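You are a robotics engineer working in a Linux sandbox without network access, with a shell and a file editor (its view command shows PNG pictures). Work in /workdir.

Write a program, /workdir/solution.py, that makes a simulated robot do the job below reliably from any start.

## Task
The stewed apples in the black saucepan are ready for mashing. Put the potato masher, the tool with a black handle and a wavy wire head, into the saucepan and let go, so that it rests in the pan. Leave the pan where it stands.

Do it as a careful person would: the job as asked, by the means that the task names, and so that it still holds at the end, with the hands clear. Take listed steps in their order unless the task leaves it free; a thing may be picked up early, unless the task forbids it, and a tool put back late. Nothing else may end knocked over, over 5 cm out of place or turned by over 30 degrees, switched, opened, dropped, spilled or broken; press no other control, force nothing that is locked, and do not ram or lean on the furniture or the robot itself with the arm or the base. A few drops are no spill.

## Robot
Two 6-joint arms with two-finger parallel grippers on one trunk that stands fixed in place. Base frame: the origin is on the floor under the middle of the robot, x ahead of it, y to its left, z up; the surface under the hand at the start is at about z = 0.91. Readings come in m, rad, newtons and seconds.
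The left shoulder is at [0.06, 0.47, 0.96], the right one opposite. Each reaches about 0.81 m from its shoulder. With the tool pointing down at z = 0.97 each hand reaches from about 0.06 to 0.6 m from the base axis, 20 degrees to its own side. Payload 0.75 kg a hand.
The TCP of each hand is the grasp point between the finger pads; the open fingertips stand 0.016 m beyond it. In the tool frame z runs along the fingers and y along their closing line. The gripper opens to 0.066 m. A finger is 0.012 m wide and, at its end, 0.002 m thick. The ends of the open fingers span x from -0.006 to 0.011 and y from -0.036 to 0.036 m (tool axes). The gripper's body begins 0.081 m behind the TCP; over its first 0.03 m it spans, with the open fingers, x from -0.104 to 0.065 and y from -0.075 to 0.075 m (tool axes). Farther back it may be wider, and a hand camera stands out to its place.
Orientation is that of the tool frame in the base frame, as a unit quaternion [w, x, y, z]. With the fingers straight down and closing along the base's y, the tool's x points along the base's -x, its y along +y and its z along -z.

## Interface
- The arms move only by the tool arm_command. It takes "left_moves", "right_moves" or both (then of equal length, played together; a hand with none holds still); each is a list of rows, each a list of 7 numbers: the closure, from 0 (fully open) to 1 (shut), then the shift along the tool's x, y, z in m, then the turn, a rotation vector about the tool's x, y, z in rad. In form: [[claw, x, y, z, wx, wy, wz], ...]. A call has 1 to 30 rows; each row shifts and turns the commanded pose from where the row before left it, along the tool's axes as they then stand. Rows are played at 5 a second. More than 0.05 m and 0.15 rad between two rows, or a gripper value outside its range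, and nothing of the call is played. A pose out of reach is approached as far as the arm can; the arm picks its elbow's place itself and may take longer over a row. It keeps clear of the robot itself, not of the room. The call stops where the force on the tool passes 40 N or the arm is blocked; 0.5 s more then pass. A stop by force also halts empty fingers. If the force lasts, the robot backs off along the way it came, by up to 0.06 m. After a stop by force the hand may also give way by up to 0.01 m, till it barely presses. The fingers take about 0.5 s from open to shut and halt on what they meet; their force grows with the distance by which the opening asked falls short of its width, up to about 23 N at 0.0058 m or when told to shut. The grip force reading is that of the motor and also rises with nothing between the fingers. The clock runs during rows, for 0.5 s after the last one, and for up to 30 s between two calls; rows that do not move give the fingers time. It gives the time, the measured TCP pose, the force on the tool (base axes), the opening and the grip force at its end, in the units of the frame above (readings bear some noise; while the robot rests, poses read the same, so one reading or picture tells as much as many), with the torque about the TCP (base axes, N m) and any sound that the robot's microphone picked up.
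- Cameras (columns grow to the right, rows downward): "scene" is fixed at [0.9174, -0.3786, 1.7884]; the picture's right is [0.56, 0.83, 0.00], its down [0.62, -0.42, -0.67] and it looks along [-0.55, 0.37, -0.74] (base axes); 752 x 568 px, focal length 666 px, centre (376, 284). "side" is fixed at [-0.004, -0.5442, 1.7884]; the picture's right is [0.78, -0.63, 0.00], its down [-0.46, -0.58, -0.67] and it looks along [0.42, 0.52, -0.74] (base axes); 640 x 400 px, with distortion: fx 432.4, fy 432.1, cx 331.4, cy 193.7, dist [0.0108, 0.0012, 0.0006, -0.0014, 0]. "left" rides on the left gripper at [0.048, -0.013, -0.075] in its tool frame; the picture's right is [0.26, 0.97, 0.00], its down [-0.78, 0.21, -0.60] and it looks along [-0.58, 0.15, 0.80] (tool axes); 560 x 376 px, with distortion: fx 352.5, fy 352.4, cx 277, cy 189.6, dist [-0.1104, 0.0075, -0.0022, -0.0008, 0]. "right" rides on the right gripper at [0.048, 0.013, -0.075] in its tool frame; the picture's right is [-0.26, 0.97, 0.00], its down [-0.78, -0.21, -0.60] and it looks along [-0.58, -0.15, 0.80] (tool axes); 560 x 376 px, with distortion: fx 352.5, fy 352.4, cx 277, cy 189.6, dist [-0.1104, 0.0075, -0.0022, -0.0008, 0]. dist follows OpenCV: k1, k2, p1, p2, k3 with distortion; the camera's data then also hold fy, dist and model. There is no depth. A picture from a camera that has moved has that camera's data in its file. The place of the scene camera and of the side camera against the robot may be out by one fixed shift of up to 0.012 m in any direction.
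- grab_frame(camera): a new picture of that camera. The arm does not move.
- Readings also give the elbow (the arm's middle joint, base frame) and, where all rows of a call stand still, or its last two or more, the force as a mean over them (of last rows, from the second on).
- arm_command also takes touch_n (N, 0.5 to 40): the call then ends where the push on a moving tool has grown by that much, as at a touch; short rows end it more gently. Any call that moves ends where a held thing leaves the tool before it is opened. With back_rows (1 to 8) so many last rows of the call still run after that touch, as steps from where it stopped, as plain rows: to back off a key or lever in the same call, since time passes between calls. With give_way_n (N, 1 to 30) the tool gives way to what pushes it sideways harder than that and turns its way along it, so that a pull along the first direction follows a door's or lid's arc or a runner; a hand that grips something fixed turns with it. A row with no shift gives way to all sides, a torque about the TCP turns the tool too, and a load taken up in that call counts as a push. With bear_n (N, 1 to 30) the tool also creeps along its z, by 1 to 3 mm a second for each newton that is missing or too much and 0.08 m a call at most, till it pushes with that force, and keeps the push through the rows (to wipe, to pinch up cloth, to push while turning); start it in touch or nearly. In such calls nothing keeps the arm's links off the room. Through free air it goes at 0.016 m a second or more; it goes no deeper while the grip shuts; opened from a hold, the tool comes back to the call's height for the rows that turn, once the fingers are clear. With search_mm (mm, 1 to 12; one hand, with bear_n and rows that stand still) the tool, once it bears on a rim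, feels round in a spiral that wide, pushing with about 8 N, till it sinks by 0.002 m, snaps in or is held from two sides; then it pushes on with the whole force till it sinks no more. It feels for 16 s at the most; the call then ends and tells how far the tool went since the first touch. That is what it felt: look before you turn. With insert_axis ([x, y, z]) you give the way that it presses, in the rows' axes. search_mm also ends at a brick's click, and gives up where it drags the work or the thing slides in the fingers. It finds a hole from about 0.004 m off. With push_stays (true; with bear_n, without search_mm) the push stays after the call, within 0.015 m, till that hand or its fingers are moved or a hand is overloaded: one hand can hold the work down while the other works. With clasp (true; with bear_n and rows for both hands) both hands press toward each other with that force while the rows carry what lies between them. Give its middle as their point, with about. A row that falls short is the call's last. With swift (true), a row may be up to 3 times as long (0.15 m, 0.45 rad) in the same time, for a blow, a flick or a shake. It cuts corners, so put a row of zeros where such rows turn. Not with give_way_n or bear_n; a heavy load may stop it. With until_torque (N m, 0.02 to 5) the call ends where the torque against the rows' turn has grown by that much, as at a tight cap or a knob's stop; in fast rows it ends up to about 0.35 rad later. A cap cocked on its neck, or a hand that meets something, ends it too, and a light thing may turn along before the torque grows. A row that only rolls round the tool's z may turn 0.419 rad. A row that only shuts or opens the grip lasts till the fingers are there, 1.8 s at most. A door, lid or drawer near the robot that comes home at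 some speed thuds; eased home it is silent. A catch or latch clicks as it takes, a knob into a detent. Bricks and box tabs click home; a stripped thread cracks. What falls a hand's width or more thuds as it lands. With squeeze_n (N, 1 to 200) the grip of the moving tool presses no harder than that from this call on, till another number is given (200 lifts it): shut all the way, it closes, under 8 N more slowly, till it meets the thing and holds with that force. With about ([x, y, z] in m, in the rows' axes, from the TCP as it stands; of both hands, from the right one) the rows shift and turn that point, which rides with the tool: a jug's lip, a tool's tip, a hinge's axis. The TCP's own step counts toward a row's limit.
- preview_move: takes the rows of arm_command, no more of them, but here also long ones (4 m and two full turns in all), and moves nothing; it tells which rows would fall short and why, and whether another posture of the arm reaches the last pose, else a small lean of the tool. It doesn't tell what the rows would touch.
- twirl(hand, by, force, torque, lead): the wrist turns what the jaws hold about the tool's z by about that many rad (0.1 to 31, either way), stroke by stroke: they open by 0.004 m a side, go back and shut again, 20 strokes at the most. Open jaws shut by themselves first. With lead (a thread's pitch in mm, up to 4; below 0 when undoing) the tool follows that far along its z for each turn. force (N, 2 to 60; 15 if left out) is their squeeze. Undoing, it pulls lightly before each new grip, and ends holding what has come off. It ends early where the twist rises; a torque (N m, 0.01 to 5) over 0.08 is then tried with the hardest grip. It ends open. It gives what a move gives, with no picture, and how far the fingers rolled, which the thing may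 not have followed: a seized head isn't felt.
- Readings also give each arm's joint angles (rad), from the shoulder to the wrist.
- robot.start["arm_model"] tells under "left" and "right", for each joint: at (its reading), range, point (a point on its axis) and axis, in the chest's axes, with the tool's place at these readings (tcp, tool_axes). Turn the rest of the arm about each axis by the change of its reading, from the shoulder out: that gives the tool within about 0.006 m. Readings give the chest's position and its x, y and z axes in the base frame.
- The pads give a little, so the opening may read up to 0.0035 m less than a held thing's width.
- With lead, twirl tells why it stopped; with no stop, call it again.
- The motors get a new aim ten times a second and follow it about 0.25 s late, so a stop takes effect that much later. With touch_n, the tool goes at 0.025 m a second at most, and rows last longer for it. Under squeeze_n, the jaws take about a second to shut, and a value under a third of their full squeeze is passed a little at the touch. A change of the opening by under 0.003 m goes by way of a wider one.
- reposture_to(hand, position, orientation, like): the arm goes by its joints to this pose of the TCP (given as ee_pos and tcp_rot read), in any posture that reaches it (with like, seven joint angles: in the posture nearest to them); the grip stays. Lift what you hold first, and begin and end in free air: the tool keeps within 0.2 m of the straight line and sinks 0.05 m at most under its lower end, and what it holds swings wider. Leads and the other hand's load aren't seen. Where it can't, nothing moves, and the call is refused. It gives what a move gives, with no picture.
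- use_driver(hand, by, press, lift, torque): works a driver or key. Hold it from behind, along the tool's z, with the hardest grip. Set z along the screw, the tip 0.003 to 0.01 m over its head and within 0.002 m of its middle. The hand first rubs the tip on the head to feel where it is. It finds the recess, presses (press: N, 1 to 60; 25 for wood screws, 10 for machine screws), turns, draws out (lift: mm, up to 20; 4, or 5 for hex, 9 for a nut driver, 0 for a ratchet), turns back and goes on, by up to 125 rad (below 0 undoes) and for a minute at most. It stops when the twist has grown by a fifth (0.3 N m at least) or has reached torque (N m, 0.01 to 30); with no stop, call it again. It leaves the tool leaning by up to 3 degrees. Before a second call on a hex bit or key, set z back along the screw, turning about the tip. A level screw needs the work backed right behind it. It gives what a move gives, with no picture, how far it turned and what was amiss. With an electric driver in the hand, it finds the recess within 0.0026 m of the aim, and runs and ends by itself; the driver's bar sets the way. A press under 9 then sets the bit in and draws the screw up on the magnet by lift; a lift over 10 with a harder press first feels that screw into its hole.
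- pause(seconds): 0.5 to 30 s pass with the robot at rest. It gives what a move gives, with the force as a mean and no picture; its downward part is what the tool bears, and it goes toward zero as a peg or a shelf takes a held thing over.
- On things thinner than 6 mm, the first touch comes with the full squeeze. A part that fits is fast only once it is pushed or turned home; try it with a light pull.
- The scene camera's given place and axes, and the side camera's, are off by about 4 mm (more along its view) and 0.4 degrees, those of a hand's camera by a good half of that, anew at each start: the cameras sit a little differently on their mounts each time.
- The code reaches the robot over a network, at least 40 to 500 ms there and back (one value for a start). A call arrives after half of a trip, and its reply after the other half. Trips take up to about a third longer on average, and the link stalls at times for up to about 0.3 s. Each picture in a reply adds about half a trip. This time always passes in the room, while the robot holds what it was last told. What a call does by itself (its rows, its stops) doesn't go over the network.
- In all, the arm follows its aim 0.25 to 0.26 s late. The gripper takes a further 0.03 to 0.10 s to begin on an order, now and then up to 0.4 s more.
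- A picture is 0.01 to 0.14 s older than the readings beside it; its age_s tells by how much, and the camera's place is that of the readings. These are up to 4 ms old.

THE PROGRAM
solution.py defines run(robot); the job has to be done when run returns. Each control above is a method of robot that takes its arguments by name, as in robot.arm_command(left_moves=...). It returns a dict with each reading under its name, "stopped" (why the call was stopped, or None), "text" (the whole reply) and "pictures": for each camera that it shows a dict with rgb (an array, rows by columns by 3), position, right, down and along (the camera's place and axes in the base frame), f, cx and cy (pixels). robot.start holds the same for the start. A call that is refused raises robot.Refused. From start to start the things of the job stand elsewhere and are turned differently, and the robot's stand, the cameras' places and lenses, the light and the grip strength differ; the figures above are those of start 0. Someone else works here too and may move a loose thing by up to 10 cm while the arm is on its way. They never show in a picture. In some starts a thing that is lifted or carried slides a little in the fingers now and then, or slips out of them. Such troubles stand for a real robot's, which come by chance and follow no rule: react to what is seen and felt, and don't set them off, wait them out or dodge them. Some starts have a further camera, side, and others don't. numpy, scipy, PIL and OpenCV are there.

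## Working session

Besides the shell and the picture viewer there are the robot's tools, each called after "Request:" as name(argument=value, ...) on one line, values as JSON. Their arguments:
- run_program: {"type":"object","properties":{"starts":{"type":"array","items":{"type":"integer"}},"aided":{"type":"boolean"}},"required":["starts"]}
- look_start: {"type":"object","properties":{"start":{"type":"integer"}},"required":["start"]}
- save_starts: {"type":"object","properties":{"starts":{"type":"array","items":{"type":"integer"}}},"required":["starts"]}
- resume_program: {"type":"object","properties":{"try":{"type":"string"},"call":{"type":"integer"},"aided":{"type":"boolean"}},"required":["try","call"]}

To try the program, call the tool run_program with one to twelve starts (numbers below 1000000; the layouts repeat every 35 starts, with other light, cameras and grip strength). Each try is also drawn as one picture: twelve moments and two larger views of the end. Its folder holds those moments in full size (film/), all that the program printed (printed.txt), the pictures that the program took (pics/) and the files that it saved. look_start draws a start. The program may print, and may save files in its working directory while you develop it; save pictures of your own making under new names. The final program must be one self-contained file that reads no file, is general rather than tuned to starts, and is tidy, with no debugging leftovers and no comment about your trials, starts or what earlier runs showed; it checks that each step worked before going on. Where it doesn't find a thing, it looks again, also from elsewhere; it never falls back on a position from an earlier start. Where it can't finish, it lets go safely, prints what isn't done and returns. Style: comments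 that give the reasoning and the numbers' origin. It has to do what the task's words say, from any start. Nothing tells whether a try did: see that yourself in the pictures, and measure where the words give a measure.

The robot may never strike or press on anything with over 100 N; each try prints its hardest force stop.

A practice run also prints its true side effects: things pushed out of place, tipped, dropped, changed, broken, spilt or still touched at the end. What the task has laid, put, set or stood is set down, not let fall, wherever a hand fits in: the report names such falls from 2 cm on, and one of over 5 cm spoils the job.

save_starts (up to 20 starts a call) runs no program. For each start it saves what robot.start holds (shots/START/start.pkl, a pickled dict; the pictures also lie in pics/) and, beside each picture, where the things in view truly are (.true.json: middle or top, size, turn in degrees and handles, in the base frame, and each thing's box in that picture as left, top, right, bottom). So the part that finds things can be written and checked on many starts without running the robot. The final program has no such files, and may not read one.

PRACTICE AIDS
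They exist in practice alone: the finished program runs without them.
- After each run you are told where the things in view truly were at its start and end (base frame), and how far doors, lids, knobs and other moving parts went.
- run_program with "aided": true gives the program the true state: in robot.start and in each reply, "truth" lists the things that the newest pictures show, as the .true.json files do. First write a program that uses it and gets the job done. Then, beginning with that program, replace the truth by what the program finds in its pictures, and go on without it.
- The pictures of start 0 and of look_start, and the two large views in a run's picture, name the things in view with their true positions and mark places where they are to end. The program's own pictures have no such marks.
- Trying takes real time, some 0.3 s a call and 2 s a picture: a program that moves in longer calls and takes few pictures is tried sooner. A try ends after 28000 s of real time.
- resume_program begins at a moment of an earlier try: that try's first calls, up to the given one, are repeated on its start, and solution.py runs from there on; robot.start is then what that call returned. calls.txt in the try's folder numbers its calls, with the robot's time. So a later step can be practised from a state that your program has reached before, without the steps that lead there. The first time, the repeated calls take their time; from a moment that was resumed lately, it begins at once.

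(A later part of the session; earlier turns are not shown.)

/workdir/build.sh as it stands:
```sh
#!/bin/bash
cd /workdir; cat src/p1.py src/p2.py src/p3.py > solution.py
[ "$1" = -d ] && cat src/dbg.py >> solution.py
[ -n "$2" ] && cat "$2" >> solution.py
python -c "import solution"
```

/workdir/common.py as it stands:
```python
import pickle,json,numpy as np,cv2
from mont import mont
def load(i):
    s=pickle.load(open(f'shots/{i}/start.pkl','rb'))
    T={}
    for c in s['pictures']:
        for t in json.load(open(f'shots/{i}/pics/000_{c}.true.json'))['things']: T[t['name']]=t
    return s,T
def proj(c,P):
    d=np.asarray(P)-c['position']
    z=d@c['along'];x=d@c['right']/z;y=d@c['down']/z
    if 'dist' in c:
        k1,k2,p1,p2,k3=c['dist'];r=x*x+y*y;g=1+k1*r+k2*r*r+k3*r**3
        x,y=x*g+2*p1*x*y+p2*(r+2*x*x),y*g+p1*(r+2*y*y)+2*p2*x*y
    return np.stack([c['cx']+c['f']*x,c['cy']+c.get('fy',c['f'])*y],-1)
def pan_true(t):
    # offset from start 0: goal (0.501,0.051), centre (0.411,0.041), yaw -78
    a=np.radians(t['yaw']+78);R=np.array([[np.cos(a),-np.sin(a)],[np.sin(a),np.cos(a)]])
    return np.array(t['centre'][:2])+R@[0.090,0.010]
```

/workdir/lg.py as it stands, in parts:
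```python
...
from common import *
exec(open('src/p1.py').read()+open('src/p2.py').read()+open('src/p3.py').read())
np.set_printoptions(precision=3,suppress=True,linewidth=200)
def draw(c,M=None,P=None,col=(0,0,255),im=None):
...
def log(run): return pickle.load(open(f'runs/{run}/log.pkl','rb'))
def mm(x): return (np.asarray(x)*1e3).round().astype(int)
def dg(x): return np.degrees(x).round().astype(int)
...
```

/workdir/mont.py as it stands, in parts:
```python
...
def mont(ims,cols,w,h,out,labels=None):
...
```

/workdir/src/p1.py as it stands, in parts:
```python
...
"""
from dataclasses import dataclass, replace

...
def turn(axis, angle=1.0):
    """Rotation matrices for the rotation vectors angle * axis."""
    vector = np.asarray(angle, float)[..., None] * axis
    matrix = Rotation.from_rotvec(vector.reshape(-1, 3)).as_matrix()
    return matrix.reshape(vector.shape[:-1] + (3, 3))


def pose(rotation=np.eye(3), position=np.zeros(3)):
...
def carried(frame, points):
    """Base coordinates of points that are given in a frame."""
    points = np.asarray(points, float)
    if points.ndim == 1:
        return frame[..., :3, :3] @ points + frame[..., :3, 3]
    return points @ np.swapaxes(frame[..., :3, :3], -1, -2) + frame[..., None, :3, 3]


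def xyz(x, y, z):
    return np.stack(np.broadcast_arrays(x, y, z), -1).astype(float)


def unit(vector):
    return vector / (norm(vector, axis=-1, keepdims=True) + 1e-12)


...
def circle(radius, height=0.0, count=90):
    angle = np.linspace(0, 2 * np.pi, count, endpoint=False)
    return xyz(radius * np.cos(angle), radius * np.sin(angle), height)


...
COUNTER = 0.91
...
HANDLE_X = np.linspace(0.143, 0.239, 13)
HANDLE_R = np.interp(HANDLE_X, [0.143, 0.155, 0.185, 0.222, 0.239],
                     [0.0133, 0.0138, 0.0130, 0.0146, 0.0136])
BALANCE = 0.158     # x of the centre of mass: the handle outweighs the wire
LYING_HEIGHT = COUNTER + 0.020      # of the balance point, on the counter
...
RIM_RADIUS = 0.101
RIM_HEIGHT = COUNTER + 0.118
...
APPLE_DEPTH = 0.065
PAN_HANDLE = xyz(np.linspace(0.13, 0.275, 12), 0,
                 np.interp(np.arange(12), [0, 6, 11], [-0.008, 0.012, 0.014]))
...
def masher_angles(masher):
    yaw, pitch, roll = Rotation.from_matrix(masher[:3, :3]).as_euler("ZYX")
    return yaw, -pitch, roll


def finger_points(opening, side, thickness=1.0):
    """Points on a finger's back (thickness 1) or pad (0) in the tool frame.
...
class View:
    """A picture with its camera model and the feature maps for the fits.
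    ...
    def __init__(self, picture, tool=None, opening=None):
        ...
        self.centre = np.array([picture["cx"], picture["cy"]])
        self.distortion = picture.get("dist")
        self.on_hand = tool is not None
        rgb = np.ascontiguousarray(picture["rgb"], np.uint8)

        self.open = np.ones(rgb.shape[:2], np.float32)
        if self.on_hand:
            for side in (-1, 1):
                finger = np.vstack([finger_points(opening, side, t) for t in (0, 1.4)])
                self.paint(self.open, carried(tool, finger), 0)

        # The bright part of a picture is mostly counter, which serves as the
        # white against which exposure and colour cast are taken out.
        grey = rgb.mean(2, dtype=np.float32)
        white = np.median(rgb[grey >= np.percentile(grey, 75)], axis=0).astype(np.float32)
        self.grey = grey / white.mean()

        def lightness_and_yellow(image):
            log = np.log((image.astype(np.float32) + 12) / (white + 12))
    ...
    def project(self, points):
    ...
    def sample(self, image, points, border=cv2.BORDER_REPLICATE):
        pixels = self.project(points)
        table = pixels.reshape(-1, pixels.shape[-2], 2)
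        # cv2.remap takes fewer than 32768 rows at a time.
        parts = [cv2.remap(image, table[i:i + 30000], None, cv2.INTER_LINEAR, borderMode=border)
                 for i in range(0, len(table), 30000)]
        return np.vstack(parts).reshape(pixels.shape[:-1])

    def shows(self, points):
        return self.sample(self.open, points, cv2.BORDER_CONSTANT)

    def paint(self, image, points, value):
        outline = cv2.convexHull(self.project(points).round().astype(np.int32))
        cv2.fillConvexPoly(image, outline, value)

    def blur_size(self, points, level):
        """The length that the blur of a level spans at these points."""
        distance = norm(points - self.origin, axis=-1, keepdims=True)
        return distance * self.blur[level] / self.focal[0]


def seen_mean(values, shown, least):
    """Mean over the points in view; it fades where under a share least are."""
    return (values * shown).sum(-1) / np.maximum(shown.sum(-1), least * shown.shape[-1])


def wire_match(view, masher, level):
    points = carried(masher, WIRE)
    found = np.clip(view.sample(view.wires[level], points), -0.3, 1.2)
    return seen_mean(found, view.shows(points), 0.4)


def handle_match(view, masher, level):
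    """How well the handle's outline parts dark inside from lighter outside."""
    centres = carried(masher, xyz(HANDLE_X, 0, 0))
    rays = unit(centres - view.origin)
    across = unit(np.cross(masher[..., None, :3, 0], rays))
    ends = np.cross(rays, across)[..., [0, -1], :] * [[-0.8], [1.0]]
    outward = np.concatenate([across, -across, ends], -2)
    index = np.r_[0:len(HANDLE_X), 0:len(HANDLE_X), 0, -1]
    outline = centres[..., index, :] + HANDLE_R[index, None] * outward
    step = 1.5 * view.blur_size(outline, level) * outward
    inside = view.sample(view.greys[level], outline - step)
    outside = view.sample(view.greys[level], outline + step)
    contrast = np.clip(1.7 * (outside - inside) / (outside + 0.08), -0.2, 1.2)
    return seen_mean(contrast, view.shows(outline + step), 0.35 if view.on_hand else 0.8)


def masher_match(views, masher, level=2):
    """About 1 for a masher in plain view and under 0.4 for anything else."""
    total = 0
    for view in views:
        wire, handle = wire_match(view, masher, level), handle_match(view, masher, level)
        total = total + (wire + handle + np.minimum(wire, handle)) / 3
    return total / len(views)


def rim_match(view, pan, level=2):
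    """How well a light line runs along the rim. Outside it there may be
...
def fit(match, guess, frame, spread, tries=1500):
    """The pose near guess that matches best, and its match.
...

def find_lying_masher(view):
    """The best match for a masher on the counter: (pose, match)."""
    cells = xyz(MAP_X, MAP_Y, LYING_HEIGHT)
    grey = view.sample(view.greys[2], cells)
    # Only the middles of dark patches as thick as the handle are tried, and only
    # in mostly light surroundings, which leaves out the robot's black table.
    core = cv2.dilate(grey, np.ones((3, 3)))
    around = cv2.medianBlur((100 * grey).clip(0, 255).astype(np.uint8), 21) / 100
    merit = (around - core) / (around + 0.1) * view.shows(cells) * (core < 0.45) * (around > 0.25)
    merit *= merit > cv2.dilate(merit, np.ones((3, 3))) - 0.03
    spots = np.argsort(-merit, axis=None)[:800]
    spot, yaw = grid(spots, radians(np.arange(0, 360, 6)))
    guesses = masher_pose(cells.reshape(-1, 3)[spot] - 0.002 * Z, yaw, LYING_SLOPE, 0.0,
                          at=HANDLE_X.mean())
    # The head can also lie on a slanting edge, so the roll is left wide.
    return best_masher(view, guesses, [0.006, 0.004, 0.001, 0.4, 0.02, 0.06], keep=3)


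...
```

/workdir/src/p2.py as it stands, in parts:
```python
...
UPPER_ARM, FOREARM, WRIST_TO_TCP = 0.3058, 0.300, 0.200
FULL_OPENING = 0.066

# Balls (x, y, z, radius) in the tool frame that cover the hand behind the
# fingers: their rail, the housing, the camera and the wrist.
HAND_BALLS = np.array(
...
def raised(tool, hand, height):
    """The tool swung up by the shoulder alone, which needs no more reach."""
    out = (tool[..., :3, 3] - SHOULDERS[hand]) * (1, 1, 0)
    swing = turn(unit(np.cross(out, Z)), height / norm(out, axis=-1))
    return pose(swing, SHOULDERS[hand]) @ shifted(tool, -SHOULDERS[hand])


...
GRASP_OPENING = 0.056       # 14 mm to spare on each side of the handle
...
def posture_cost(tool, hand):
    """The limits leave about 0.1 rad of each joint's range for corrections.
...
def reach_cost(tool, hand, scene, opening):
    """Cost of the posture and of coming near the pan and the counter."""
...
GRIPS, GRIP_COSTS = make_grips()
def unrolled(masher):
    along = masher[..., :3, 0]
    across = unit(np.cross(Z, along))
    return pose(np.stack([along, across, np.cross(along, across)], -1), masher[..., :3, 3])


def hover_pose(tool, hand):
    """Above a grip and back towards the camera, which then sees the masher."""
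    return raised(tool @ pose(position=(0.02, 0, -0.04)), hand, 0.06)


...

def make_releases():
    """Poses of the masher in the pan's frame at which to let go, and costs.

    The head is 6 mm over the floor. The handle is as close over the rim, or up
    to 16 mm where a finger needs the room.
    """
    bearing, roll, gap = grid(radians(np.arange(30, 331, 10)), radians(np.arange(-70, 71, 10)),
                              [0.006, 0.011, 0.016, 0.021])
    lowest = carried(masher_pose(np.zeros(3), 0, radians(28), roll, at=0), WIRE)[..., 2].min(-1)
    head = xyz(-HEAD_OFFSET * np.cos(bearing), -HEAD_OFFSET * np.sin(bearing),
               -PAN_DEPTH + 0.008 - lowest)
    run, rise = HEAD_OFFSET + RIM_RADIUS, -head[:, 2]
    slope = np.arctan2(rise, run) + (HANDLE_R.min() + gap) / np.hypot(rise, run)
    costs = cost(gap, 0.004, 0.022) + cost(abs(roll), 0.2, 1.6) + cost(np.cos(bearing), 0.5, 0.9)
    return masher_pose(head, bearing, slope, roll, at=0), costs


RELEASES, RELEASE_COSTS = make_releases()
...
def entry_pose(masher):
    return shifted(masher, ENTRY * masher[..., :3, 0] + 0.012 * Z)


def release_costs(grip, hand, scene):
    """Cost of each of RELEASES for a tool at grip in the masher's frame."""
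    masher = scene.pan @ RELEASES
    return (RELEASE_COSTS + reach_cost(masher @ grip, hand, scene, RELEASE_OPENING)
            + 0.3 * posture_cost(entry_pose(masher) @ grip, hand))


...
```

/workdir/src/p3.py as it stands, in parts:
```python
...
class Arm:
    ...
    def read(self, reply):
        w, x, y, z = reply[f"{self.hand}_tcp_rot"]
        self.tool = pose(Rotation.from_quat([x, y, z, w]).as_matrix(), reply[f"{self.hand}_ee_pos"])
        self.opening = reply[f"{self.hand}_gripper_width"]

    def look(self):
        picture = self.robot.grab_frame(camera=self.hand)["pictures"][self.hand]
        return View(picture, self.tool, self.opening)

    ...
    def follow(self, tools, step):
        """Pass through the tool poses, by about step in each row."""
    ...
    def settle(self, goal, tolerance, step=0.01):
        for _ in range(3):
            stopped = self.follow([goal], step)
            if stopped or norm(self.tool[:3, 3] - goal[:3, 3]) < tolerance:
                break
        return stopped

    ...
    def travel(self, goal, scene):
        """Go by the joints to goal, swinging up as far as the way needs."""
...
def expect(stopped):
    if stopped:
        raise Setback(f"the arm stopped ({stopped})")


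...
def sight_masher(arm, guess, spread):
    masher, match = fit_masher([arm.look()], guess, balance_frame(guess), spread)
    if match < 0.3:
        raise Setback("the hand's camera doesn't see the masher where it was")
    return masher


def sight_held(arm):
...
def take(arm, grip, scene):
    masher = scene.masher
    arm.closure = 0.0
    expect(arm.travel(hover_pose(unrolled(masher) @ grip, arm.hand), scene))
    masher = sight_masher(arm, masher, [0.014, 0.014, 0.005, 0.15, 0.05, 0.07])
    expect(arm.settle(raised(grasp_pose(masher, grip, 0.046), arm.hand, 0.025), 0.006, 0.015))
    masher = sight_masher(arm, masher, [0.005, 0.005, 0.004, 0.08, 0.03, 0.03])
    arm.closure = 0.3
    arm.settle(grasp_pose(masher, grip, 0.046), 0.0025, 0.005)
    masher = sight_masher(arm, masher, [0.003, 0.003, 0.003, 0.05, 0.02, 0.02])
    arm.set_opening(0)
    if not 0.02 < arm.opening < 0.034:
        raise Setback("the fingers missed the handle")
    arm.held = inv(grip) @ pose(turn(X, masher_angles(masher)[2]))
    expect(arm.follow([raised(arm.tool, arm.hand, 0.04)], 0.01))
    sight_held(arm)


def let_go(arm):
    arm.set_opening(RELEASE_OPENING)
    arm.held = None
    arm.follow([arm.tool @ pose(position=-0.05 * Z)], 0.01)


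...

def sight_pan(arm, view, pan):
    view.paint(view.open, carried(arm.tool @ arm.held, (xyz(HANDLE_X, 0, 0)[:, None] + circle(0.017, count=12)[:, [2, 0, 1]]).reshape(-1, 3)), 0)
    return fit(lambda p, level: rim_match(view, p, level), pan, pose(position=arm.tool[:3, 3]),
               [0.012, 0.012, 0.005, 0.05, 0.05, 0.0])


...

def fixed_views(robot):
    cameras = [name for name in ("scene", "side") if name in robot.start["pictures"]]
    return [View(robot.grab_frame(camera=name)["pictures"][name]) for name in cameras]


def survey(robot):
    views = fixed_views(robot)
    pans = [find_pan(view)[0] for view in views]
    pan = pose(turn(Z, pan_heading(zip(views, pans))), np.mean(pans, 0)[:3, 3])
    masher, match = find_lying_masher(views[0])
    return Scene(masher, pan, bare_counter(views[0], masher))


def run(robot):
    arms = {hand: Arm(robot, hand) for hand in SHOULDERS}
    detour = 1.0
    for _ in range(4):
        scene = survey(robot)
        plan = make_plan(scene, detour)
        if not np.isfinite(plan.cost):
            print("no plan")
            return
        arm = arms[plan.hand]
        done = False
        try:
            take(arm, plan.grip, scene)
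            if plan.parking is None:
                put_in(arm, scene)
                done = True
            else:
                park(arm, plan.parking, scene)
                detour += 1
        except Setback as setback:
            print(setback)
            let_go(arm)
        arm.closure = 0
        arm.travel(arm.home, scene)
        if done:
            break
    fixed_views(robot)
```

View /workdir/v/z.png

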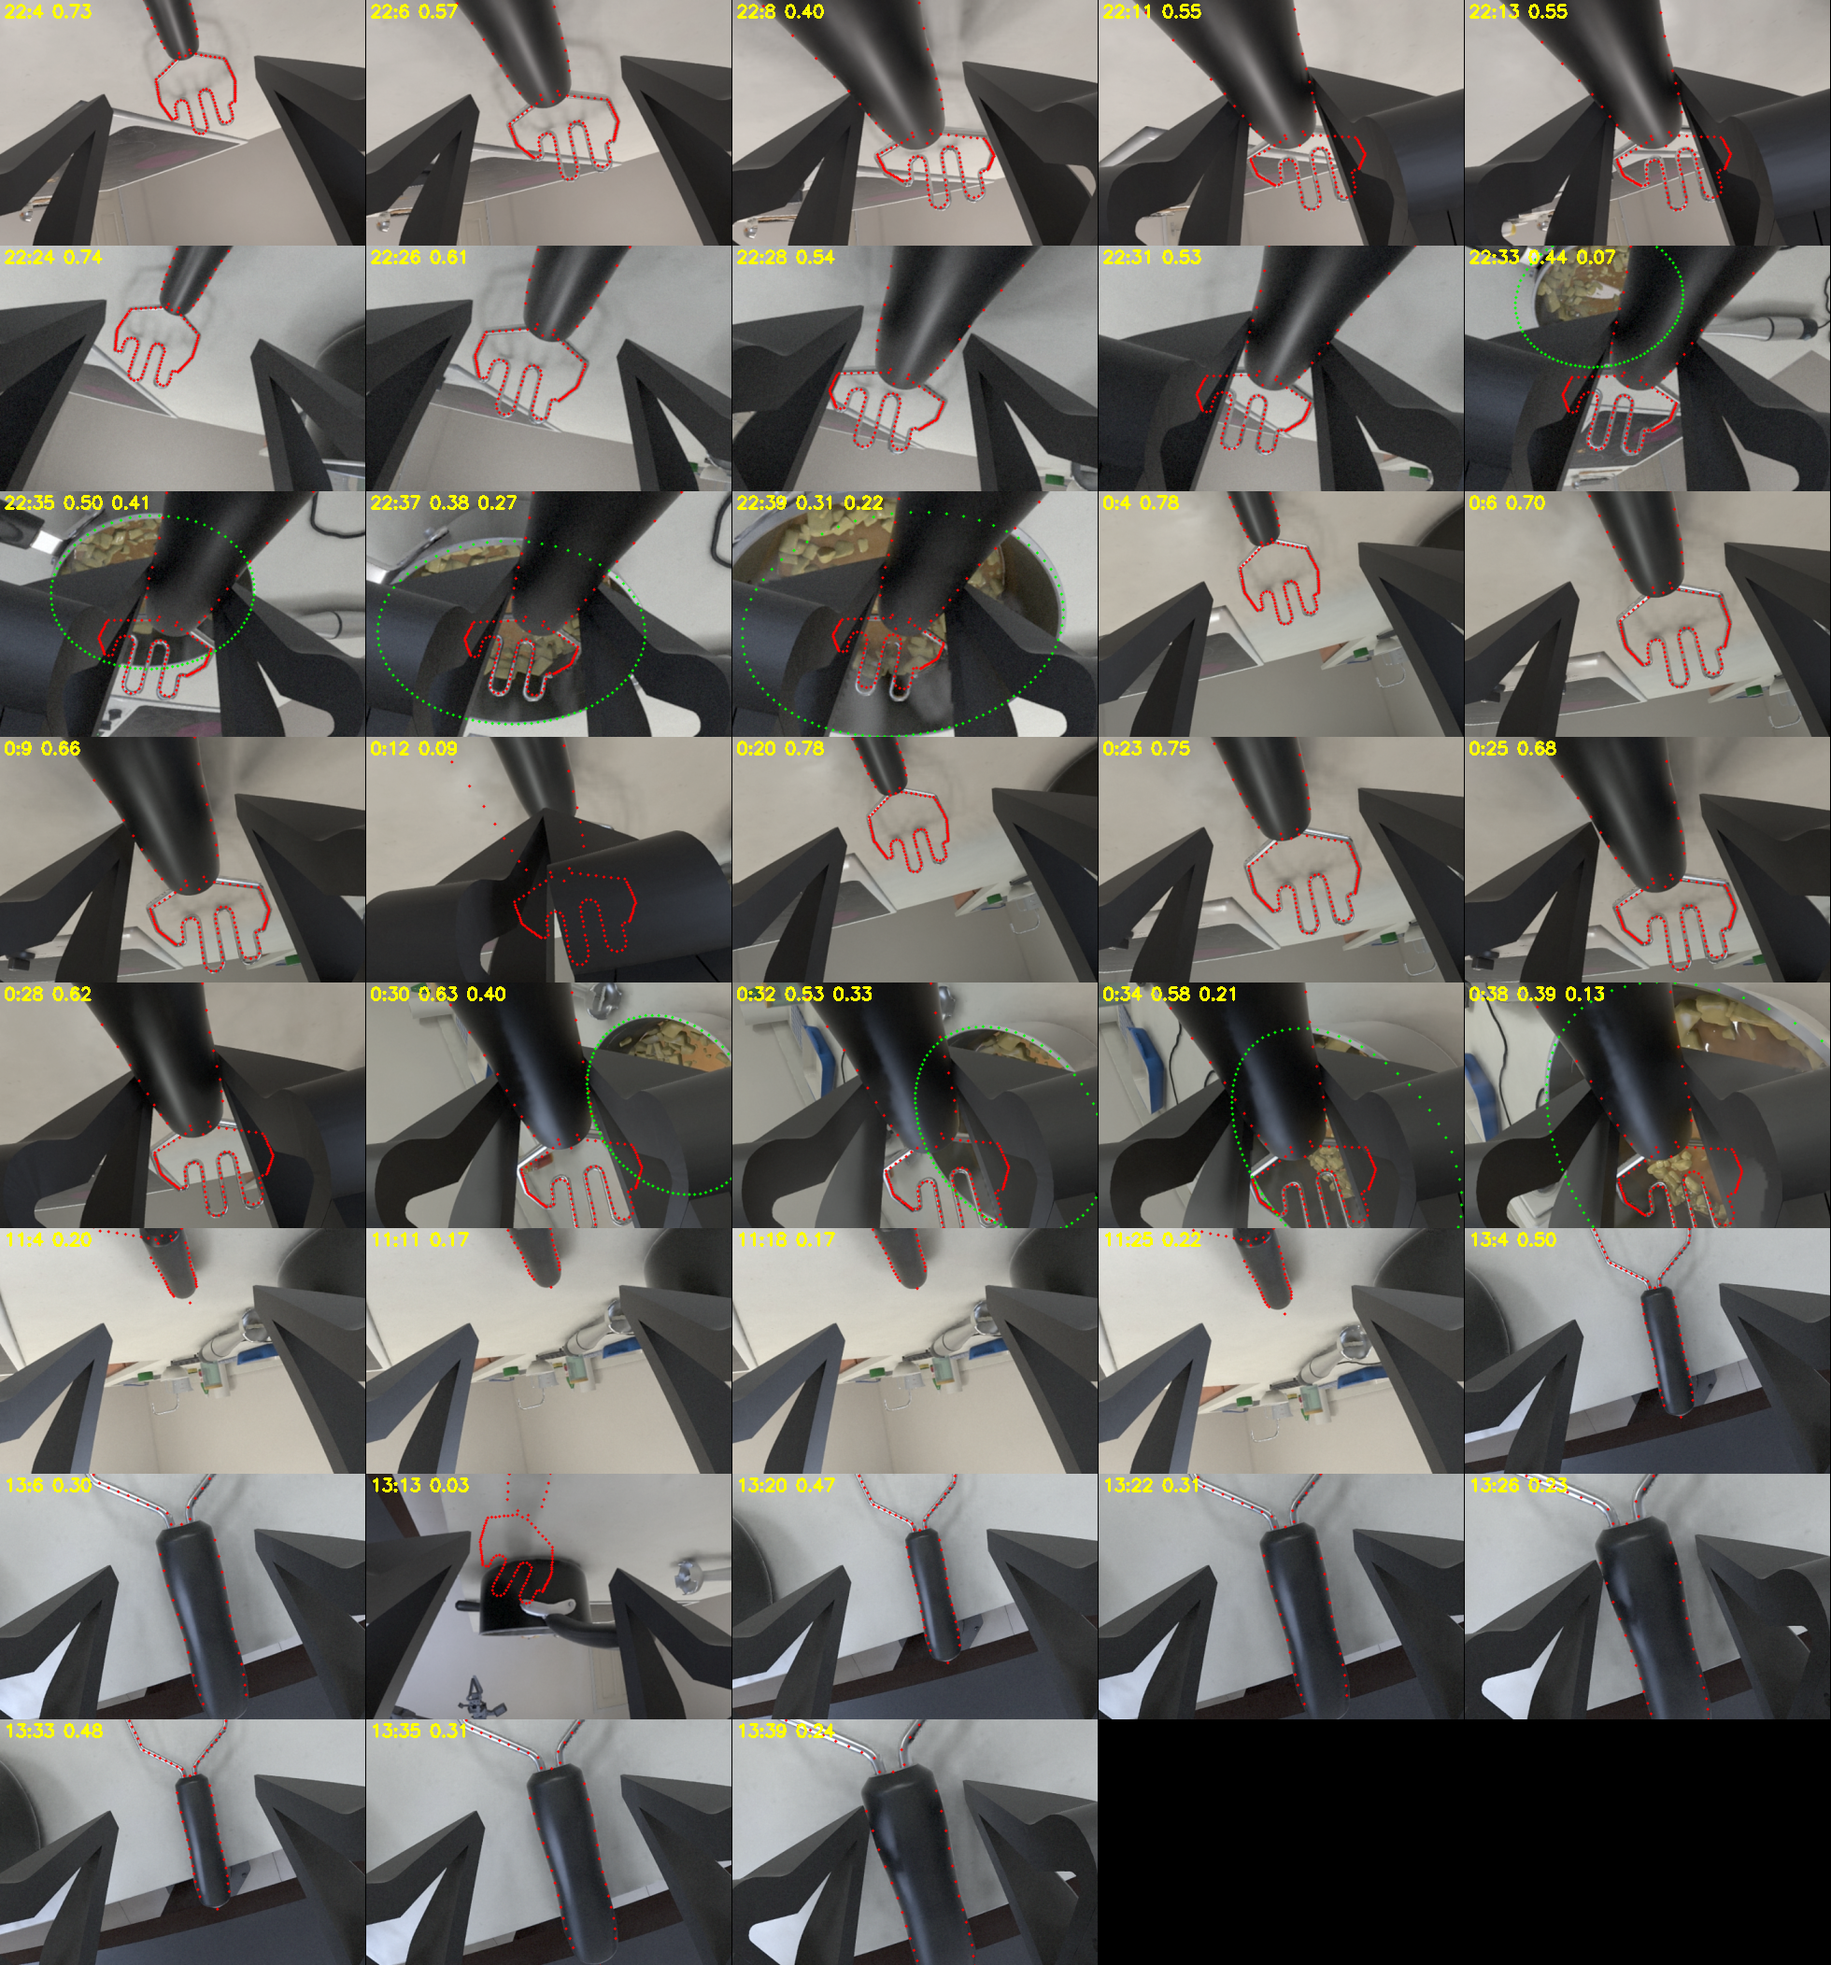

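```bash
cd /workdir; python - <<'EOF'
s=open('src/p1.py').read()
i=s.index('def handle_match');j=s.index('def masher_match')
s=s[:i]+'''def handle_outline(masher, eye):
    """Points on the handle's outline as seen from eye, and outward directions."""
    base, axis = masher[..., None, :3, 3], masher[..., None, :3, 0]
    eye_x = ((eye - base) * axis).sum(-1, keepdims=True)
    to_eye = eye - base - eye_x * axis
    distance, to_eye = norm(to_eye, axis=-1, keepdims=True), unit(to_eye)
    across = np.cross(axis, to_eye)
    points, outward = [], []
    for side in (-1, 1):
        near = np.minimum(HANDLE_R[:, None] / distance, 1)
        outward.append(near * to_eye + side * np.sqrt(1 - near ** 2) * across)
        points.append(base + HANDLE_X[:, None] * axis + HANDLE_R[:, None] * outward[-1])
    # An end shows its near edge if it faces away, and its far edge otherwise.
    for facing, (x, radius) in zip((-1, 1), HANDLE_ENDS):
        points.append(base + x * axis + radius * np.sign(facing * (x - eye_x)) * to_eye)
        outward.append(facing * np.cross(across, unit(points[-1] - eye)))
    return np.concatenate(points, -2), np.concatenate(outward, -2)


def handle_match(view, masher, level):
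    """How well the handle's outline parts dark inside from lighter outside."""
    outline, outward = handle_outline(masher, view.origin)
    step = 1.5 * view.blur_size(outline, level) * outward
    inside = view.sample(view.greys[level], outline - step)
    outside = view.sample(view.greys[level], outline + step)
    contrast = np.clip(1.7 * (outside - inside) / (outside + 0.08), -0.2, 1.2)
    return seen_mean(contrast, view.shows(outline + step), 0.3 if view.on_hand else 0.8)


'''+s[j:]
s=s.replace("BALANCE = 0.158 ","HANDLE_ENDS = (0.132, 0.0115), (0.251, 0.008)      # x and radius\nBALANCE = 0.158 ")
open('src/p1.py','w').write(s)
EOF
cat > cal.py <<'EOF'
# joint calibration of the handle profile and wire knots from hand-camera pictures
from lg import *
import lg
from scipy.optimize import least_squares
from scipy.ndimage import gaussian_filter1d as g1
D=[]
for run in('007_start22','007_start0','007_start13'):
    for e in log(run):
        if e['kind']=='grab_frame': cam=e['args']['camera'];c=e['reply']['pictures'][cam];n=e['n']
        if e['kind']=='follow':A=e['after']
        if e['kind']=='fit' and 'sight_masher' in e['where'] and e['out'][1]>.22: D.append([c,View(c,A['tool'],A['opening']),e['out'][0],run[9:]+':%d'%n])
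KX=np.array([.138,.148,.16,.18,.195,.21,.225,.24]);HX=np.linspace(.138,.24,18)
def shape(p):
    lg.HANDLE_X=HX;lg.HANDLE_R=np.interp(HX,KX,p[:8]);lg.HANDLE_ENDS=(p[8],p[9]),(p[10],p[11])
    arc=np.linspace(0,np.pi,7);by,bz=.009*np.cos(arc),.009*np.sin(arc)
    h=np.vstack([[(p[12],p[13],0),(p[14],p[15],0),(p[16],.0435,0),(0,.0435,0),(0,.036,0)],xyz(0,.027+by,-p[17]-bz),xyz(0,.009+by,p[18]+bz),[(0,0,0)]])
    t=np.r_[np.arange(.15,1,.14),np.arange(1.1,3,.15),4.5,5,8,11.2,11.5,11.8,12,15,18,18.5]
    h=np.stack([np.interp(t,np.arange(len(h)),c) for c in h.T],-1),unit(np.diff(h,axis=0)[t.astype(int)])
    return [np.vstack([a,a*(1,-1,-1)]) for a in h]
p0=np.r_[.0133,.0136,.0137,.013,.0134,.0142,.0146,.0136,.132,.0115,.251,.008,.126,.005,.104,.033,.058,.016,.0215];p=p0.copy()
def pts(v,M,W):
    o,d=lg.handle_outline(M,v.origin);w=carried(M,W[0]);dw=unit(np.cross(W[1]@M[:3,:3].T,w-v.origin))
    return np.vstack([o,w]),np.vstack([d,dw]),len(o)
for it in range(3):
    W=shape(p);obs=[]
    for c,v,M,_ in D:
        P,N,k=pts(v,M,W);t=np.linspace(-.006,.006,121);L=P[:,None]+t[:,None]*N[:,None];G=v.sample(v.grey,L);ok=v.shows(L).min(1)>.9
        dg_=g1(G,2,axis=1,order=1)[:k];dg_[:,:30]=0;dg_[:,91:]=0;off=t[dg_.argmax(1)];ok[:k]&=(G[:k,-1]>.5)&(dg_.max(1)>.01)
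        w=G[k:];bg=np.linspace(w[:,:8].mean(1),w[:,-8:].mean(1),121).T;m=abs(w-bg)>.08;a=m.argmax(1);b=120-m[:,::-1].argmax(1)
        ok[k:]&=(b-a>28)&(b-a<58)&(bg.min(1)>.6);off=np.r_[off,(t[a]+t[b])/2]
        Q=P+off[:,None]*N;r=unit(Q-v.origin);obs.append((unit(N-(N*r).sum(1,keepdims=True)*r),ok))
    def Ms(x): return [d[2]@pose(turn(e[3:]),e[:3]) for d,e in zip(D,x[len(p):].reshape(-1,6))]
    def res(x):
        W=shape(x[:len(p)]);R=[(x[:len(p)]-p0)/.002,x[len(p):]/np.tile([.01,.01,.01,.1,.05,.05],len(D))]
        for d,M,(N,ok) in zip(D,Ms(x),obs): R.append(((unit(pts(d[1],M,W)[0]-d[1].origin)*N).sum(1)*350)[ok])
        return np.concatenate(R)
    r=least_squares(res,np.r_[p,np.zeros(6*len(D))],loss='soft_l1',max_nfev=12,x_scale='jac');p=r.x[:len(p)]
    for d,M in zip(D,Ms(r.x)): d[2]=M
    print(np.round(p*1e3,1),np.median(abs(r.fun)))
for d in D: print(d[3],mm(carried(d[2],BALANCE*X)),dg(masher_angles(d[2])))
print(load(0)[1]['potato masher'])
EOF
export OMP_NUM_THREADS=1 OPENBLAS_NUM_THREADS=1; time python cal.py
```

```text
[ 13.2  13.7  14.1  13.4  13.3  14.4  15.3  13.6 134.2  11.1 251.    8.  126.    5.1 104.1  33.   56.1  13.1  21. ] 0.270421812388014
[ 13.5  14.   14.5  13.8  13.8  15.1  15.5  13.6 141.3  11.5 251.    8.  132.    6.5 110.6  33.5  63.7  15.7  19.8] 0.20916655598144274
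[ 12.8  13.8  14.6  14.3  13.8  14.7  15.8  13.5 142.7  11.9 251.    8.  132.8   7.  111.7  33.7  65.7  16.1  19.5] 0.20353989957692611
22:4 [ 550 -129  928] [157  -4   0]
22:6 [ 550 -127  931] [157  -3   1]
22:8 [ 549 -127  931] [157  -3   1]
22:24 [405 -80 935] [146  -6  -4]
22:26 [403 -78 935] [146  -6  -4]
22:28 [401 -79 935] [146  -5  -3]
0:4 [ 392 -262  927] [-175   -4    0]
0:6 [ 391 -259  930] [-175   -4    1]
0:9 [ 391 -258  930] [-175   -3    1]
0:20 [ 396 -259  928] [-175   -4    0]
0:23 [ 395 -255  930] [-175   -4    0]
0:25 [ 395 -256  931] [-175   -3    1]
13:4 [ 356 -207  927] [167  -7  -6]
13:6 [ 351 -210  928] [168  -5  -1]
13:20 [ 355 -207  927] [167  -7  -4]
13:22 [ 351 -209  927] [168  -4  -4]
13:26 [ 351 -210  926] [168  -2  -5]
13:33 [ 355 -207  926] [167  -7  -6]
13:35 [ 351 -210  927] [168  -5  -1]
13:39 [ 350 -211  928] [168  -4   4]
{'name': 'potato masher', 'centre': [0.414, -0.253, 0.939], 'size': [0.092, 0.255, 0.065], 'yaw': 98.0, 'tilt': 1, 'foot_top_z': [0.905, 0.974], 'box': [352, 235, 442, 330]}
real	0m14.504s
user	0m14.351s
sys	0m0.124s
```

```bash
cd /workdir; python - <<'EOF'
s=open('src/p1.py').read()
s=s.replace('''                finger = np.vstack([finger_points(opening, side, t) for t in (0, 1.4)])
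                self.paint(self.open, carried(tool, finger), 0)
''','''                mount = xyz([-0.02, 0.028], side * (opening / 2 + 0.055), -0.058)
                finger = np.vstack([finger_points(opening, side, t) for t in (0, 1.4)] + [mount])
                self.open = self.behind(carried(tool, finger)).open
''')
i=s.index('    def paint');j=s.index('    def blur_size')
s=s[:i]+'''    def behind(self, points):
        """This view with a convex thing in front that hides part of it."""
        view = copy(self)
        outline = cv2.convexHull(self.project(points).round().astype(np.int32))
        view.open = cv2.fillConvexPoly(self.open.copy(), outline, 0)
        return view

'''+s[j:]
s=s.replace("from dataclasses","from copy import copy\nfrom dataclasses")
s=s.replace("return seen_mean(found, view.shows(points), 0.4)","return seen_mean(found, view.shows(points), 0.15 if view.on_hand else 0.6)")
s=s.replace('''def find_lying_masher(view):
    """The best match for a masher on the counter: (pose, match)."""
''','''def find_lying_masher(view, pan):
    """The best match for a masher on the counter: (pose, match)."""
    view = view.behind(carried(pan, PAN_BODY))
''')
s=s.replace("PAN_HANDLE = xyz","PAN_BODY = np.vstack([circle(RIM_RADIUS + 0.005), circle(RIM_RADIUS, COUNTER - RIM_HEIGHT)])\nPAN_HANDLE = xyz")
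open('src/p1.py','w').write(s)

s=open('src/p2.py').read()
i=s.index('def hover_pose');j=s.index('def make_releases')
s=s[:i]+'''def look_pose(tool, hand, point):
    """The tool 0.1 higher, with the wrist bent till the camera faces point."""
    bends = pose(turn(Y, radians(np.arange(0, 46, 5))), -WRIST_TO_TCP * Z)
    tools = tool @ bends @ pose(position=WRIST_TO_TCP * Z)
    tools = raised(tools, hand, tool[2, 3] + 0.1 - tools[:, 2, 3])
    x, _, z = (carried(inv(tools), point) - CAMERA_PLACE).T
    costs = abs(np.arctan2(-x, z) - CAMERA_TILT) + 0.1 * posture_cost(tools, hand)
    return tools[costs.argmin()]


def grip_costs(masher, hand, scene):
    """Cost of taking up or laying down the masher with each of GRIPS."""
    tool = unrolled(masher)[..., None, :, :] @ GRIPS
    return GRIP_COSTS + reach_cost(tool, hand, scene, GRASP_OPENING)


'''+s[j:]
s=s.replace("FULL_OPENING = 0.066\n","FULL_OPENING = 0.066\nCAMERA_PLACE = np.array([0.048, 0, -0.075])     # in the tool frame\nCAMERA_TILT = radians(33)                       # of its line of sight to the TCP\n")
open('src/p2.py','w').write(s)

s=open('src/p3.py').read()
s=s.replace("hover_pose(unrolled(masher) @ grip, arm.hand)","look_pose(unrolled(masher) @ grip, arm.hand, carried(masher, 0.14 * X))")
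s=s.replace("find_lying_masher(views[0])","find_lying_masher(views[0], pans[0])").replace("match < 0.3","match < 0.2")
i=s.index('def sight_pan');j=s.index('def fixed_views')
s=s[:i]+'''def best_release(grip, hand, scene):
    return scene.pan @ RELEASES[release_costs(grip, hand, scene).argmin()]


def sight_pan(arm, grip, scene):
    tool = best_release(grip, arm.hand, scene) @ grip
    arm.closure = 0.0
    expect(arm.travel(raised(tool @ pose(position=-0.05 * Z), arm.hand, 0.05), scene))
    view = arm.look()
    return fit(lambda p, level: rim_match(view, p, level), scene.pan, pose(position=arm.tool[:3, 3]),
               [0.012, 0.012, 0.005, 0.05, 0.05, 0.0])


def put_in(arm, scene):
    release = best_release(inv(arm.held), arm.hand, scene)
    entry = entry_pose(release) @ inv(arm.held)
    expect(arm.travel(raised(entry, arm.hand, 0.1), scene))
    sight_held(arm)
    fixed_views(arm.robot)
    expect(arm.follow([raised(entry, arm.hand, 0.05), entry], 0.015))
    sight_held(arm)
    arm.settle(release @ inv(arm.held), 0.003, 0.006)
    let_go(arm)
    arm.closure = 0
    arm.follow([raised(arm.tool, arm.hand, 0.05)], 0.015)
    arm.look()


'''+s[j:]
s=s.replace("            take(arm, plan.grip, scene)\n","            if plan.parking is None:\n                sight_pan(arm, plan.grip, scene)\n            take(arm, plan.grip, scene)\n")
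open('src/p3.py','w').write(s)
EOF
./build.sh -d; python - <<'EOF'
from lg import *
ims=[]
for run,ns in(('007_start22',(4,11,43)),('007_start0',(30,42))):
    for e in log(run):
        if e['kind']=='follow':A=e['after']
        if e['kind']=='grab_frame' and e['n'] in ns:
            c=e['reply']['pictures'][e['args']['camera']];v=View(c,A['tool'],A['opening']);im=draw(c,P=pose(position=(9,0,0)));im[v.open<.5,2]=150;ims.append(im)
mont(ims,5,336,226,'v/z.png')
EOF
```

```text
(no output)
```

View /workdir/v/z.png

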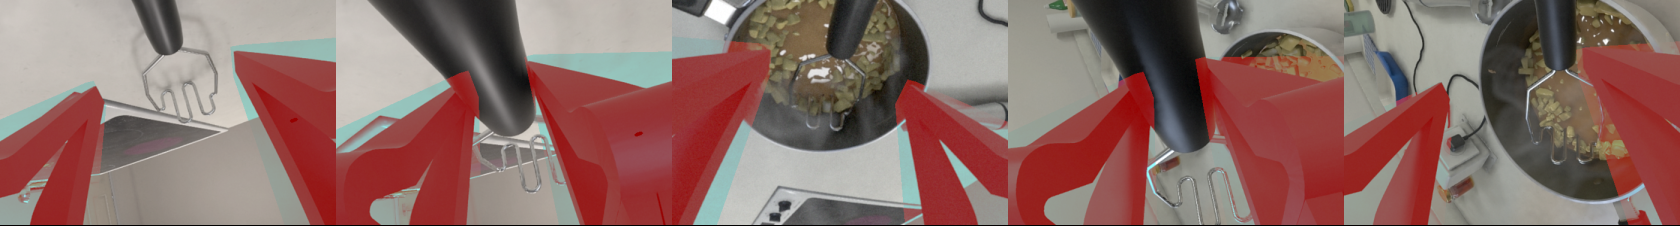

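Request:
run_program(starts=[2,3,10,11,12,13,19,26], aided=true)

```text
start 2: the program ran to its end; ended at 64 s after 30 calls; force stops 0; side effects: none; picture: runs/008_start2/film.png
truly, at the start (base frame, m): potato masher middle [0.593, -0.186, 0.939], turned 65.0 degrees; saucepan middle [0.468, 0.067, 0.981], turned -84.0 degrees; lid middle [0.65, 0.63, 1.002], turned 90.0 degrees; blender plug middle [0.68, 0.397, 0.978], turned 0.0 degrees; back right burner knob middle [0.667, -0.465, 0.926], turned to 0.0 degrees (shut 0.0, open 245.0); honey jar middle [0.65, 0.63, 0.958], turned 90.0 degrees; front right burner knob middle [0.667, -0.365, 0.926], turned to 230.0 degrees (shut 0.0, open 245.0)
truly, at the end (base frame, m): potato masher middle [0.573, 0.038, 1.019], turned -179.0 degrees; saucepan middle [0.468, 0.067, 0.981], turned -84.0 degrees; lid middle [0.65, 0.63, 1.002], turned 90.0 degrees; blender plug middle [0.68, 0.397, 0.978], turned 0.0 degrees; honey jar middle [0.65, 0.63, 0.958], turned 90.0 degrees; back right burner knob middle [0.667, -0.465, 0.926], turned to 0.0 degrees (shut 0.0, open 245.0)
truly, parts that move: back right burner knob turns from 0 (shut) to 245 (open) degrees: 0 at the start, 0 to 0 on the way, 0 at the end; front right burner knob turns from 0 (shut) to 245 (open) degrees: 230 at the start, 230 to 230 on the way, 230 at the end; blender rotor turns from 0 (shut) to 360 (open) degrees: 0 at the start, 0 to 0 on the way, 0 at the end

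start 3: the program ran to its end; ended at 113 s after 64 calls; force stops 0; side effects: none; picture: runs/008_start3/film.png
truly, at the start (base frame, m): potato masher middle [0.588, -0.143, 0.939], turned -95.0 degrees; saucepan middle [0.41, 0.087, 0.981], turned -105.0 degrees; lid middle [0.6, 0.63, 1.002], turned 90.0 degrees; blender plug middle [0.63, 0.397, 0.978], turned 0.0 degrees; back right burner knob middle [0.617, -0.465, 0.926], turned to 0.0 degrees (shut 0.0, open 245.0); honey jar middle [0.6, 0.63, 0.958], turned 90.0 degrees; front right burner knob middle [0.617, -0.365, 0.926], turned to 230.0 degrees (shut 0.0, open 245.0)
truly, at the end (base frame, m): potato masher middle [0.517, 0.031, 1.017], turned -141.0 degrees; saucepan middle [0.41, 0.087, 0.981], turned -105.0 degrees; lid middle [0.6, 0.63, 1.002], turned 90.0 degrees; blender plug middle [0.63, 0.397, 0.978], turned 0.0 degrees; back right burner knob middle [0.617, -0.465, 0.926], turned to 0.0 degrees (shut 0.0, open 245.0); honey jar middle [0.6, 0.63, 0.958], turned 90.0 degrees; front right burner knob middle [0.617, -0.365, 0.926], turned to 230.0 degrees (shut 0.0, open 245.0)
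truly, parts that move: back right burner knob turns from 0 (shut) to 245 (open) degrees: 0 at the start, 0 to 0 on the way, 0 at the end; front right burner knob turns from 0 (shut) to 245 (open) degrees: 230 at the start, 230 to 230 on the way, 230 at the end; blender rotor turns from 0 (shut) to 360 (open) degrees: 0 at the start, 0 to 0 on the way, 0 at the end
the arm stopped (stopped in row 1 (right hand): the held thing left the tool; the commanded pose is now the measured one)

start 10: the program ran to its end; ended at 96 s after 50 calls; force stops 1, the hardest at 40 N; side effects: none; picture: runs/008_start10/film.png
truly, at the start (base frame, m): potato masher middle [0.529, -0.134, 0.939], turned -94.0 degrees; saucepan middle [0.397, 0.182, 0.981], turned -173.0 degrees; blender plug middle [0.63, 0.447, 0.978], turned 0.0 degrees; back right burner knob middle [0.617, -0.415, 0.926], turned to 0.0 degrees (shut 0.0, open 245.0); lid middle [0.6, 0.68, 1.002], turned 90.0 degrees; front right burner knob middle [0.617, -0.315, 0.926], turned to 230.0 degrees (shut 0.0, open 245.0); honey jar middle [0.6, 0.68, 0.958], turned 90.0 degrees
truly, at the end (base frame, m): potato masher middle [0.372, -0.023, 1.014], turned 166.0 degrees; saucepan middle [0.397, 0.182, 0.981], turned -173.0 degrees; back right burner knob middle [0.617, -0.415, 0.926], turned to 0.0 degrees (shut 0.0, open 245.0); front right burner knob middle [0.617, -0.315, 0.926], turned to 230.0 degrees (shut 0.0, open 245.0); blender plug middle [0.63, 0.447, 0.978], turned 0.0 degrees; oven knob middle [0.617, -0.705, 0.926], turned to 0.0 degrees (shut 0.0, open 245.0); lid middle [0.6, 0.68, 1.002], turned 90.0 degrees; honey jar middle [0.6, 0.68, 0.958], turned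 90.0 degrees
truly, parts that move: back right burner knob turns from 0 (shut) to 245 (open) degrees: 0 at the start, 0 to 0 on the way, 0 at the end; front right burner knob turns from 0 (shut) to 245 (open) degrees: 230 at the start, 230 to 230 on the way, 230 at the end; blender rotor turns from 0 (shut) to 360 (open) degrees: 0 at the start, 0 to 0 on the way, 0 at the end; oven knob turns from 0 (shut) to 245 (open) degrees: 0 at the start, 0 to 0 on the way, 0 at the end
the arm stopped (stopped in row 13 (right hand): the held thing left the tool; the commanded pose is now the measured one)

start 11: the program ran to its end; ended at 90 s after 49 calls; force stops 0; side effects: none; picture: runs/008_start11/film.png
truly, at the start (base frame, m): potato masher middle [0.519, -0.082, 0.939], turned -50.0 degrees; saucepan middle [0.418, 0.219, 0.981], turned -120.0 degrees; blender plug middle [0.63, 0.497, 0.978], turned 0.0 degrees; back right burner knob middle [0.617, -0.365, 0.926], turned to 0.0 degrees (shut 0.0, open 245.0); lid middle [0.6, 0.73, 1.002], turned 90.0 degrees; oven knob middle [0.617, -0.655, 0.926], turned to 0.0 degrees (shut 0.0, open 245.0); front right burner knob middle [0.617, -0.265, 0.926], turned to 230.0 degrees (shut 0.0, open 245.0); honey jar middle [0.6, 0.73, 0.958], turned 90.0 degrees
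truly, at the end (base frame, m): potato masher middle [0.495, 0.2, 1.017], turned -1.0 degrees; saucepan middle [0.418, 0.219, 0.981], turned -119.0 degrees; blender plug middle [0.63, 0.497, 0.978], turned 0.0 degrees; back right burner knob middle [0.617, -0.365, 0.926], turned to 0.0 degrees (shut 0.0, open 245.0); oven knob middle [0.617, -0.655, 0.926], turned to 0.0 degrees (shut 0.0, open 245.0)
truly, parts that move: back right burner knob turns from 0 (shut) to 245 (open) degrees: 0 at the start, 0 to 0 on the way, 0 at the end; oven knob turns from 0 (shut) to 245 (open) degrees: 0 at the start, 0 to 0 on the way, 0 at the end; front right burner knob turns from 0 (shut) to 245 (open) degrees: 230 at the start, 230 to 230 on the way, 230 at the end; blender rotor turns from 0 (shut) to 360 (open) degrees: 0 at the start, 0 to 0 on the way, 0 at the end

start 12: the program ran to its end; ended at 67 s after 30 calls; force stops 1, the hardest at 40 N; side effects: none; picture: runs/008_start12/film.png
truly, at the start (base frame, m): potato masher middle [0.588, -0.214, 0.939], turned -101.0 degrees; saucepan middle [0.432, 0.111, 0.981], turned -179.0 degrees; lid middle [0.6, 0.58, 1.002], turned 90.0 degrees; honey jar middle [0.6, 0.58, 0.958], turned 90.0 degrees; blender plug middle [0.63, 0.347, 0.978], turned 0.0 degrees; back right burner knob middle [0.617, -0.515, 0.926], turned to 0.0 degrees (shut 0.0, open 245.0); front right burner knob middle [0.617, -0.415, 0.926], turned to 230.0 degrees (shut 0.0, open 245.0)
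truly, at the end (base frame, m): potato masher middle [0.4, 0.053, 1.011], turned -110.0 degrees; saucepan middle [0.399, 0.11, 0.981], turned -168.0 degrees; lid middle [0.6, 0.58, 1.002], turned 90.0 degrees; honey jar middle [0.6, 0.58, 0.958], turned 90.0 degrees; blender plug middle [0.63, 0.347, 0.978], turned 0.0 degrees; back right burner knob middle [0.617, -0.515, 0.926], turned to 0.0 degrees (shut 0.0, open 245.0); front right burner knob middle [0.617, -0.415, 0.926], turned to 230.0 degrees (shut 0.0, open 245.0)
truly, parts that move: back right burner knob turns from 0 (shut) to 245 (open) degrees: 0 at the start, 0 to 0 on the way, 0 at the end; front right burner knob turns from 0 (shut) to 245 (open) degrees: 230 at the start, 230 to 230 on the way, 230 at the end

start 13: the program ran to its end; ended at 60 s after 33 calls; force stops 0; side effects: none; picture: runs/008_start13/film.png
truly, at the start (base frame, m): potato masher middle [0.379, -0.223, 0.939], turned 79.0 degrees; saucepan middle [0.392, 0.127, 0.981], turned -156.0 degrees; blender plug middle [0.63, 0.447, 0.978], turned 0.0 degrees; back right burner knob middle [0.617, -0.415, 0.926], turned to 0.0 degrees (shut 0.0, open 245.0); lid middle [0.6, 0.68, 1.002], turned 90.0 degrees; honey jar middle [0.6, 0.68, 0.958], turned 90.0 degrees; front right burner knob middle [0.617, -0.315, 0.926], turned to 230.0 degrees (shut 0.0, open 245.0)
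truly, at the end (base frame, m): potato masher middle [0.391, 0.05, 1.019], turned 63.0 degrees; saucepan middle [0.392, 0.127, 0.981], turned -155.0 degrees; blender plug middle [0.63, 0.447, 0.978], turned 0.0 degrees; lid middle [0.6, 0.68, 1.002], turned 90.0 degrees; back right burner knob middle [0.617, -0.415, 0.926], turned to 0.0 degrees (shut 0.0, open 245.0); honey jar middle [0.6, 0.68, 0.958], turned 90.0 degrees; front right burner knob middle [0.617, -0.315, 0.926], turned to 230.0 degrees (shut 0.0, open 245.0)
truly, parts that move: back right burner knob turns from 0 (shut) to 245 (open) degrees: 0 at the start, 0 to 0 on the way, 0 at the end; front right burner knob turns from 0 (shut) to 245 (open) degrees: 230 at the start, 230 to 230 on the way, 230 at the end; blender rotor turns from 0 (shut) to 360 (open) degrees: 0 at the start, 0 to 0 on the way, 0 at the end

start 19: the program ran to its end; ended at 91 s after 46 calls; force stops 0; side effects: none; picture: runs/008_start19/film.png
truly, at the start (base frame, m): potato masher middle [0.45, -0.252, 0.94], turned 89.0 degrees; saucepan middle [0.381, 0.023, 0.981], turned 0.0 degrees; lid middle [0.6, 0.63, 1.002], turned 90.0 degrees; blender plug middle [0.63, 0.397, 0.978], turned 0.0 degrees; back right burner knob middle [0.617, -0.465, 0.926], turned to 0.0 degrees (shut 0.0, open 245.0); honey jar middle [0.6, 0.63, 0.958], turned 90.0 degrees; front right burner knob middle [0.617, -0.365, 0.926], turned to 230.0 degrees (shut 0.0, open 245.0)
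truly, at the end (base frame, m): potato masher middle [0.358, 0.129, 1.014], turned 80.0 degrees; saucepan middle [0.381, 0.023, 0.981], turned 0.0 degrees; lid middle [0.6, 0.63, 1.002], turned 90.0 degrees; blender plug middle [0.63, 0.397, 0.978], turned 0.0 degrees; back right burner knob middle [0.617, -0.465, 0.926], turned to 0.0 degrees (shut 0.0, open 245.0); honey jar middle [0.6, 0.63, 0.958], turned 90.0 degrees; front right burner knob middle [0.617, -0.365, 0.926], turned to 230.0 degrees (shut 0.0, open 245.0)
truly, parts that move: back right burner knob turns from 0 (shut) to 245 (open) degrees: 0 at the start, 0 to 0 on the way, 0 at the end; front right burner knob turns from 0 (shut) to 245 (open) degrees: 230 at the start, 230 to 230 on the way, 230 at the end; blender rotor turns from 0 (shut) to 360 (open) degrees: 0 at the start, 0 to 0 on the way, 0 at the end
the arm stopped (stopped in row 5 (right hand): the held thing left the tool; the commanded pose is now the measured one)

start 26: the program ran to its end; ended at 94 s after 50 calls; force stops 0; side effects: none; picture: runs/008_start26/film.png
truly, at the start (base frame, m): potato masher middle [0.368, -0.126, 0.939], turned 148.0 degrees; saucepan middle [0.42, 0.207, 0.981], turned -68.0 degrees; blender plug middle [0.63, 0.497, 0.978], turned 0.0 degrees; back right burner knob middle [0.617, -0.365, 0.926], turned to 0.0 degrees (shut 0.0, open 245.0); lid middle [0.6, 0.73, 1.002], turned 90.0 degrees; oven knob middle [0.617, -0.655, 0.926], turned to 0.0 degrees (shut 0.0, open 245.0); front right burner knob middle [0.617, -0.265, 0.926], turned to 230.0 degrees (shut 0.0, open 245.0); honey jar middle [0.6, 0.73, 0.958], turned 90.0 degrees
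truly, at the end (base frame, m): potato masher middle [0.485, 0.272, 1.018], turned 17.0 degrees; saucepan middle [0.42, 0.207, 0.981], turned -68.0 degrees; blender plug middle [0.63, 0.497, 0.978], turned 0.0 degrees; back right burner knob middle [0.617, -0.365, 0.926], turned to 0.0 degrees (shut 0.0, open 245.0); oven knob middle [0.617, -0.655, 0.926], turned to 0.0 degrees (shut 0.0, open 245.0); front right burner knob middle [0.617, -0.265, 0.926], turned to 230.0 degrees (shut 0.0, open 245.0)
truly, parts that move: back right burner knob turns from 0 (shut) to 245 (open) degrees: 0 at the start, 0 to 0 on the way, 0 at the end; oven knob turns from 0 (shut) to 245 (open) degrees: 0 at the start, 0 to 0 on the way, 0 at the end; front right burner knob turns from 0 (shut) to 245 (open) degrees: 230 at the start, 230 to 230 on the way, 230 at the end; blender rotor turns from 0 (shut) to 360 (open) degrees: 0 at the start, 0 to 0 on the way, 0 at the end
```

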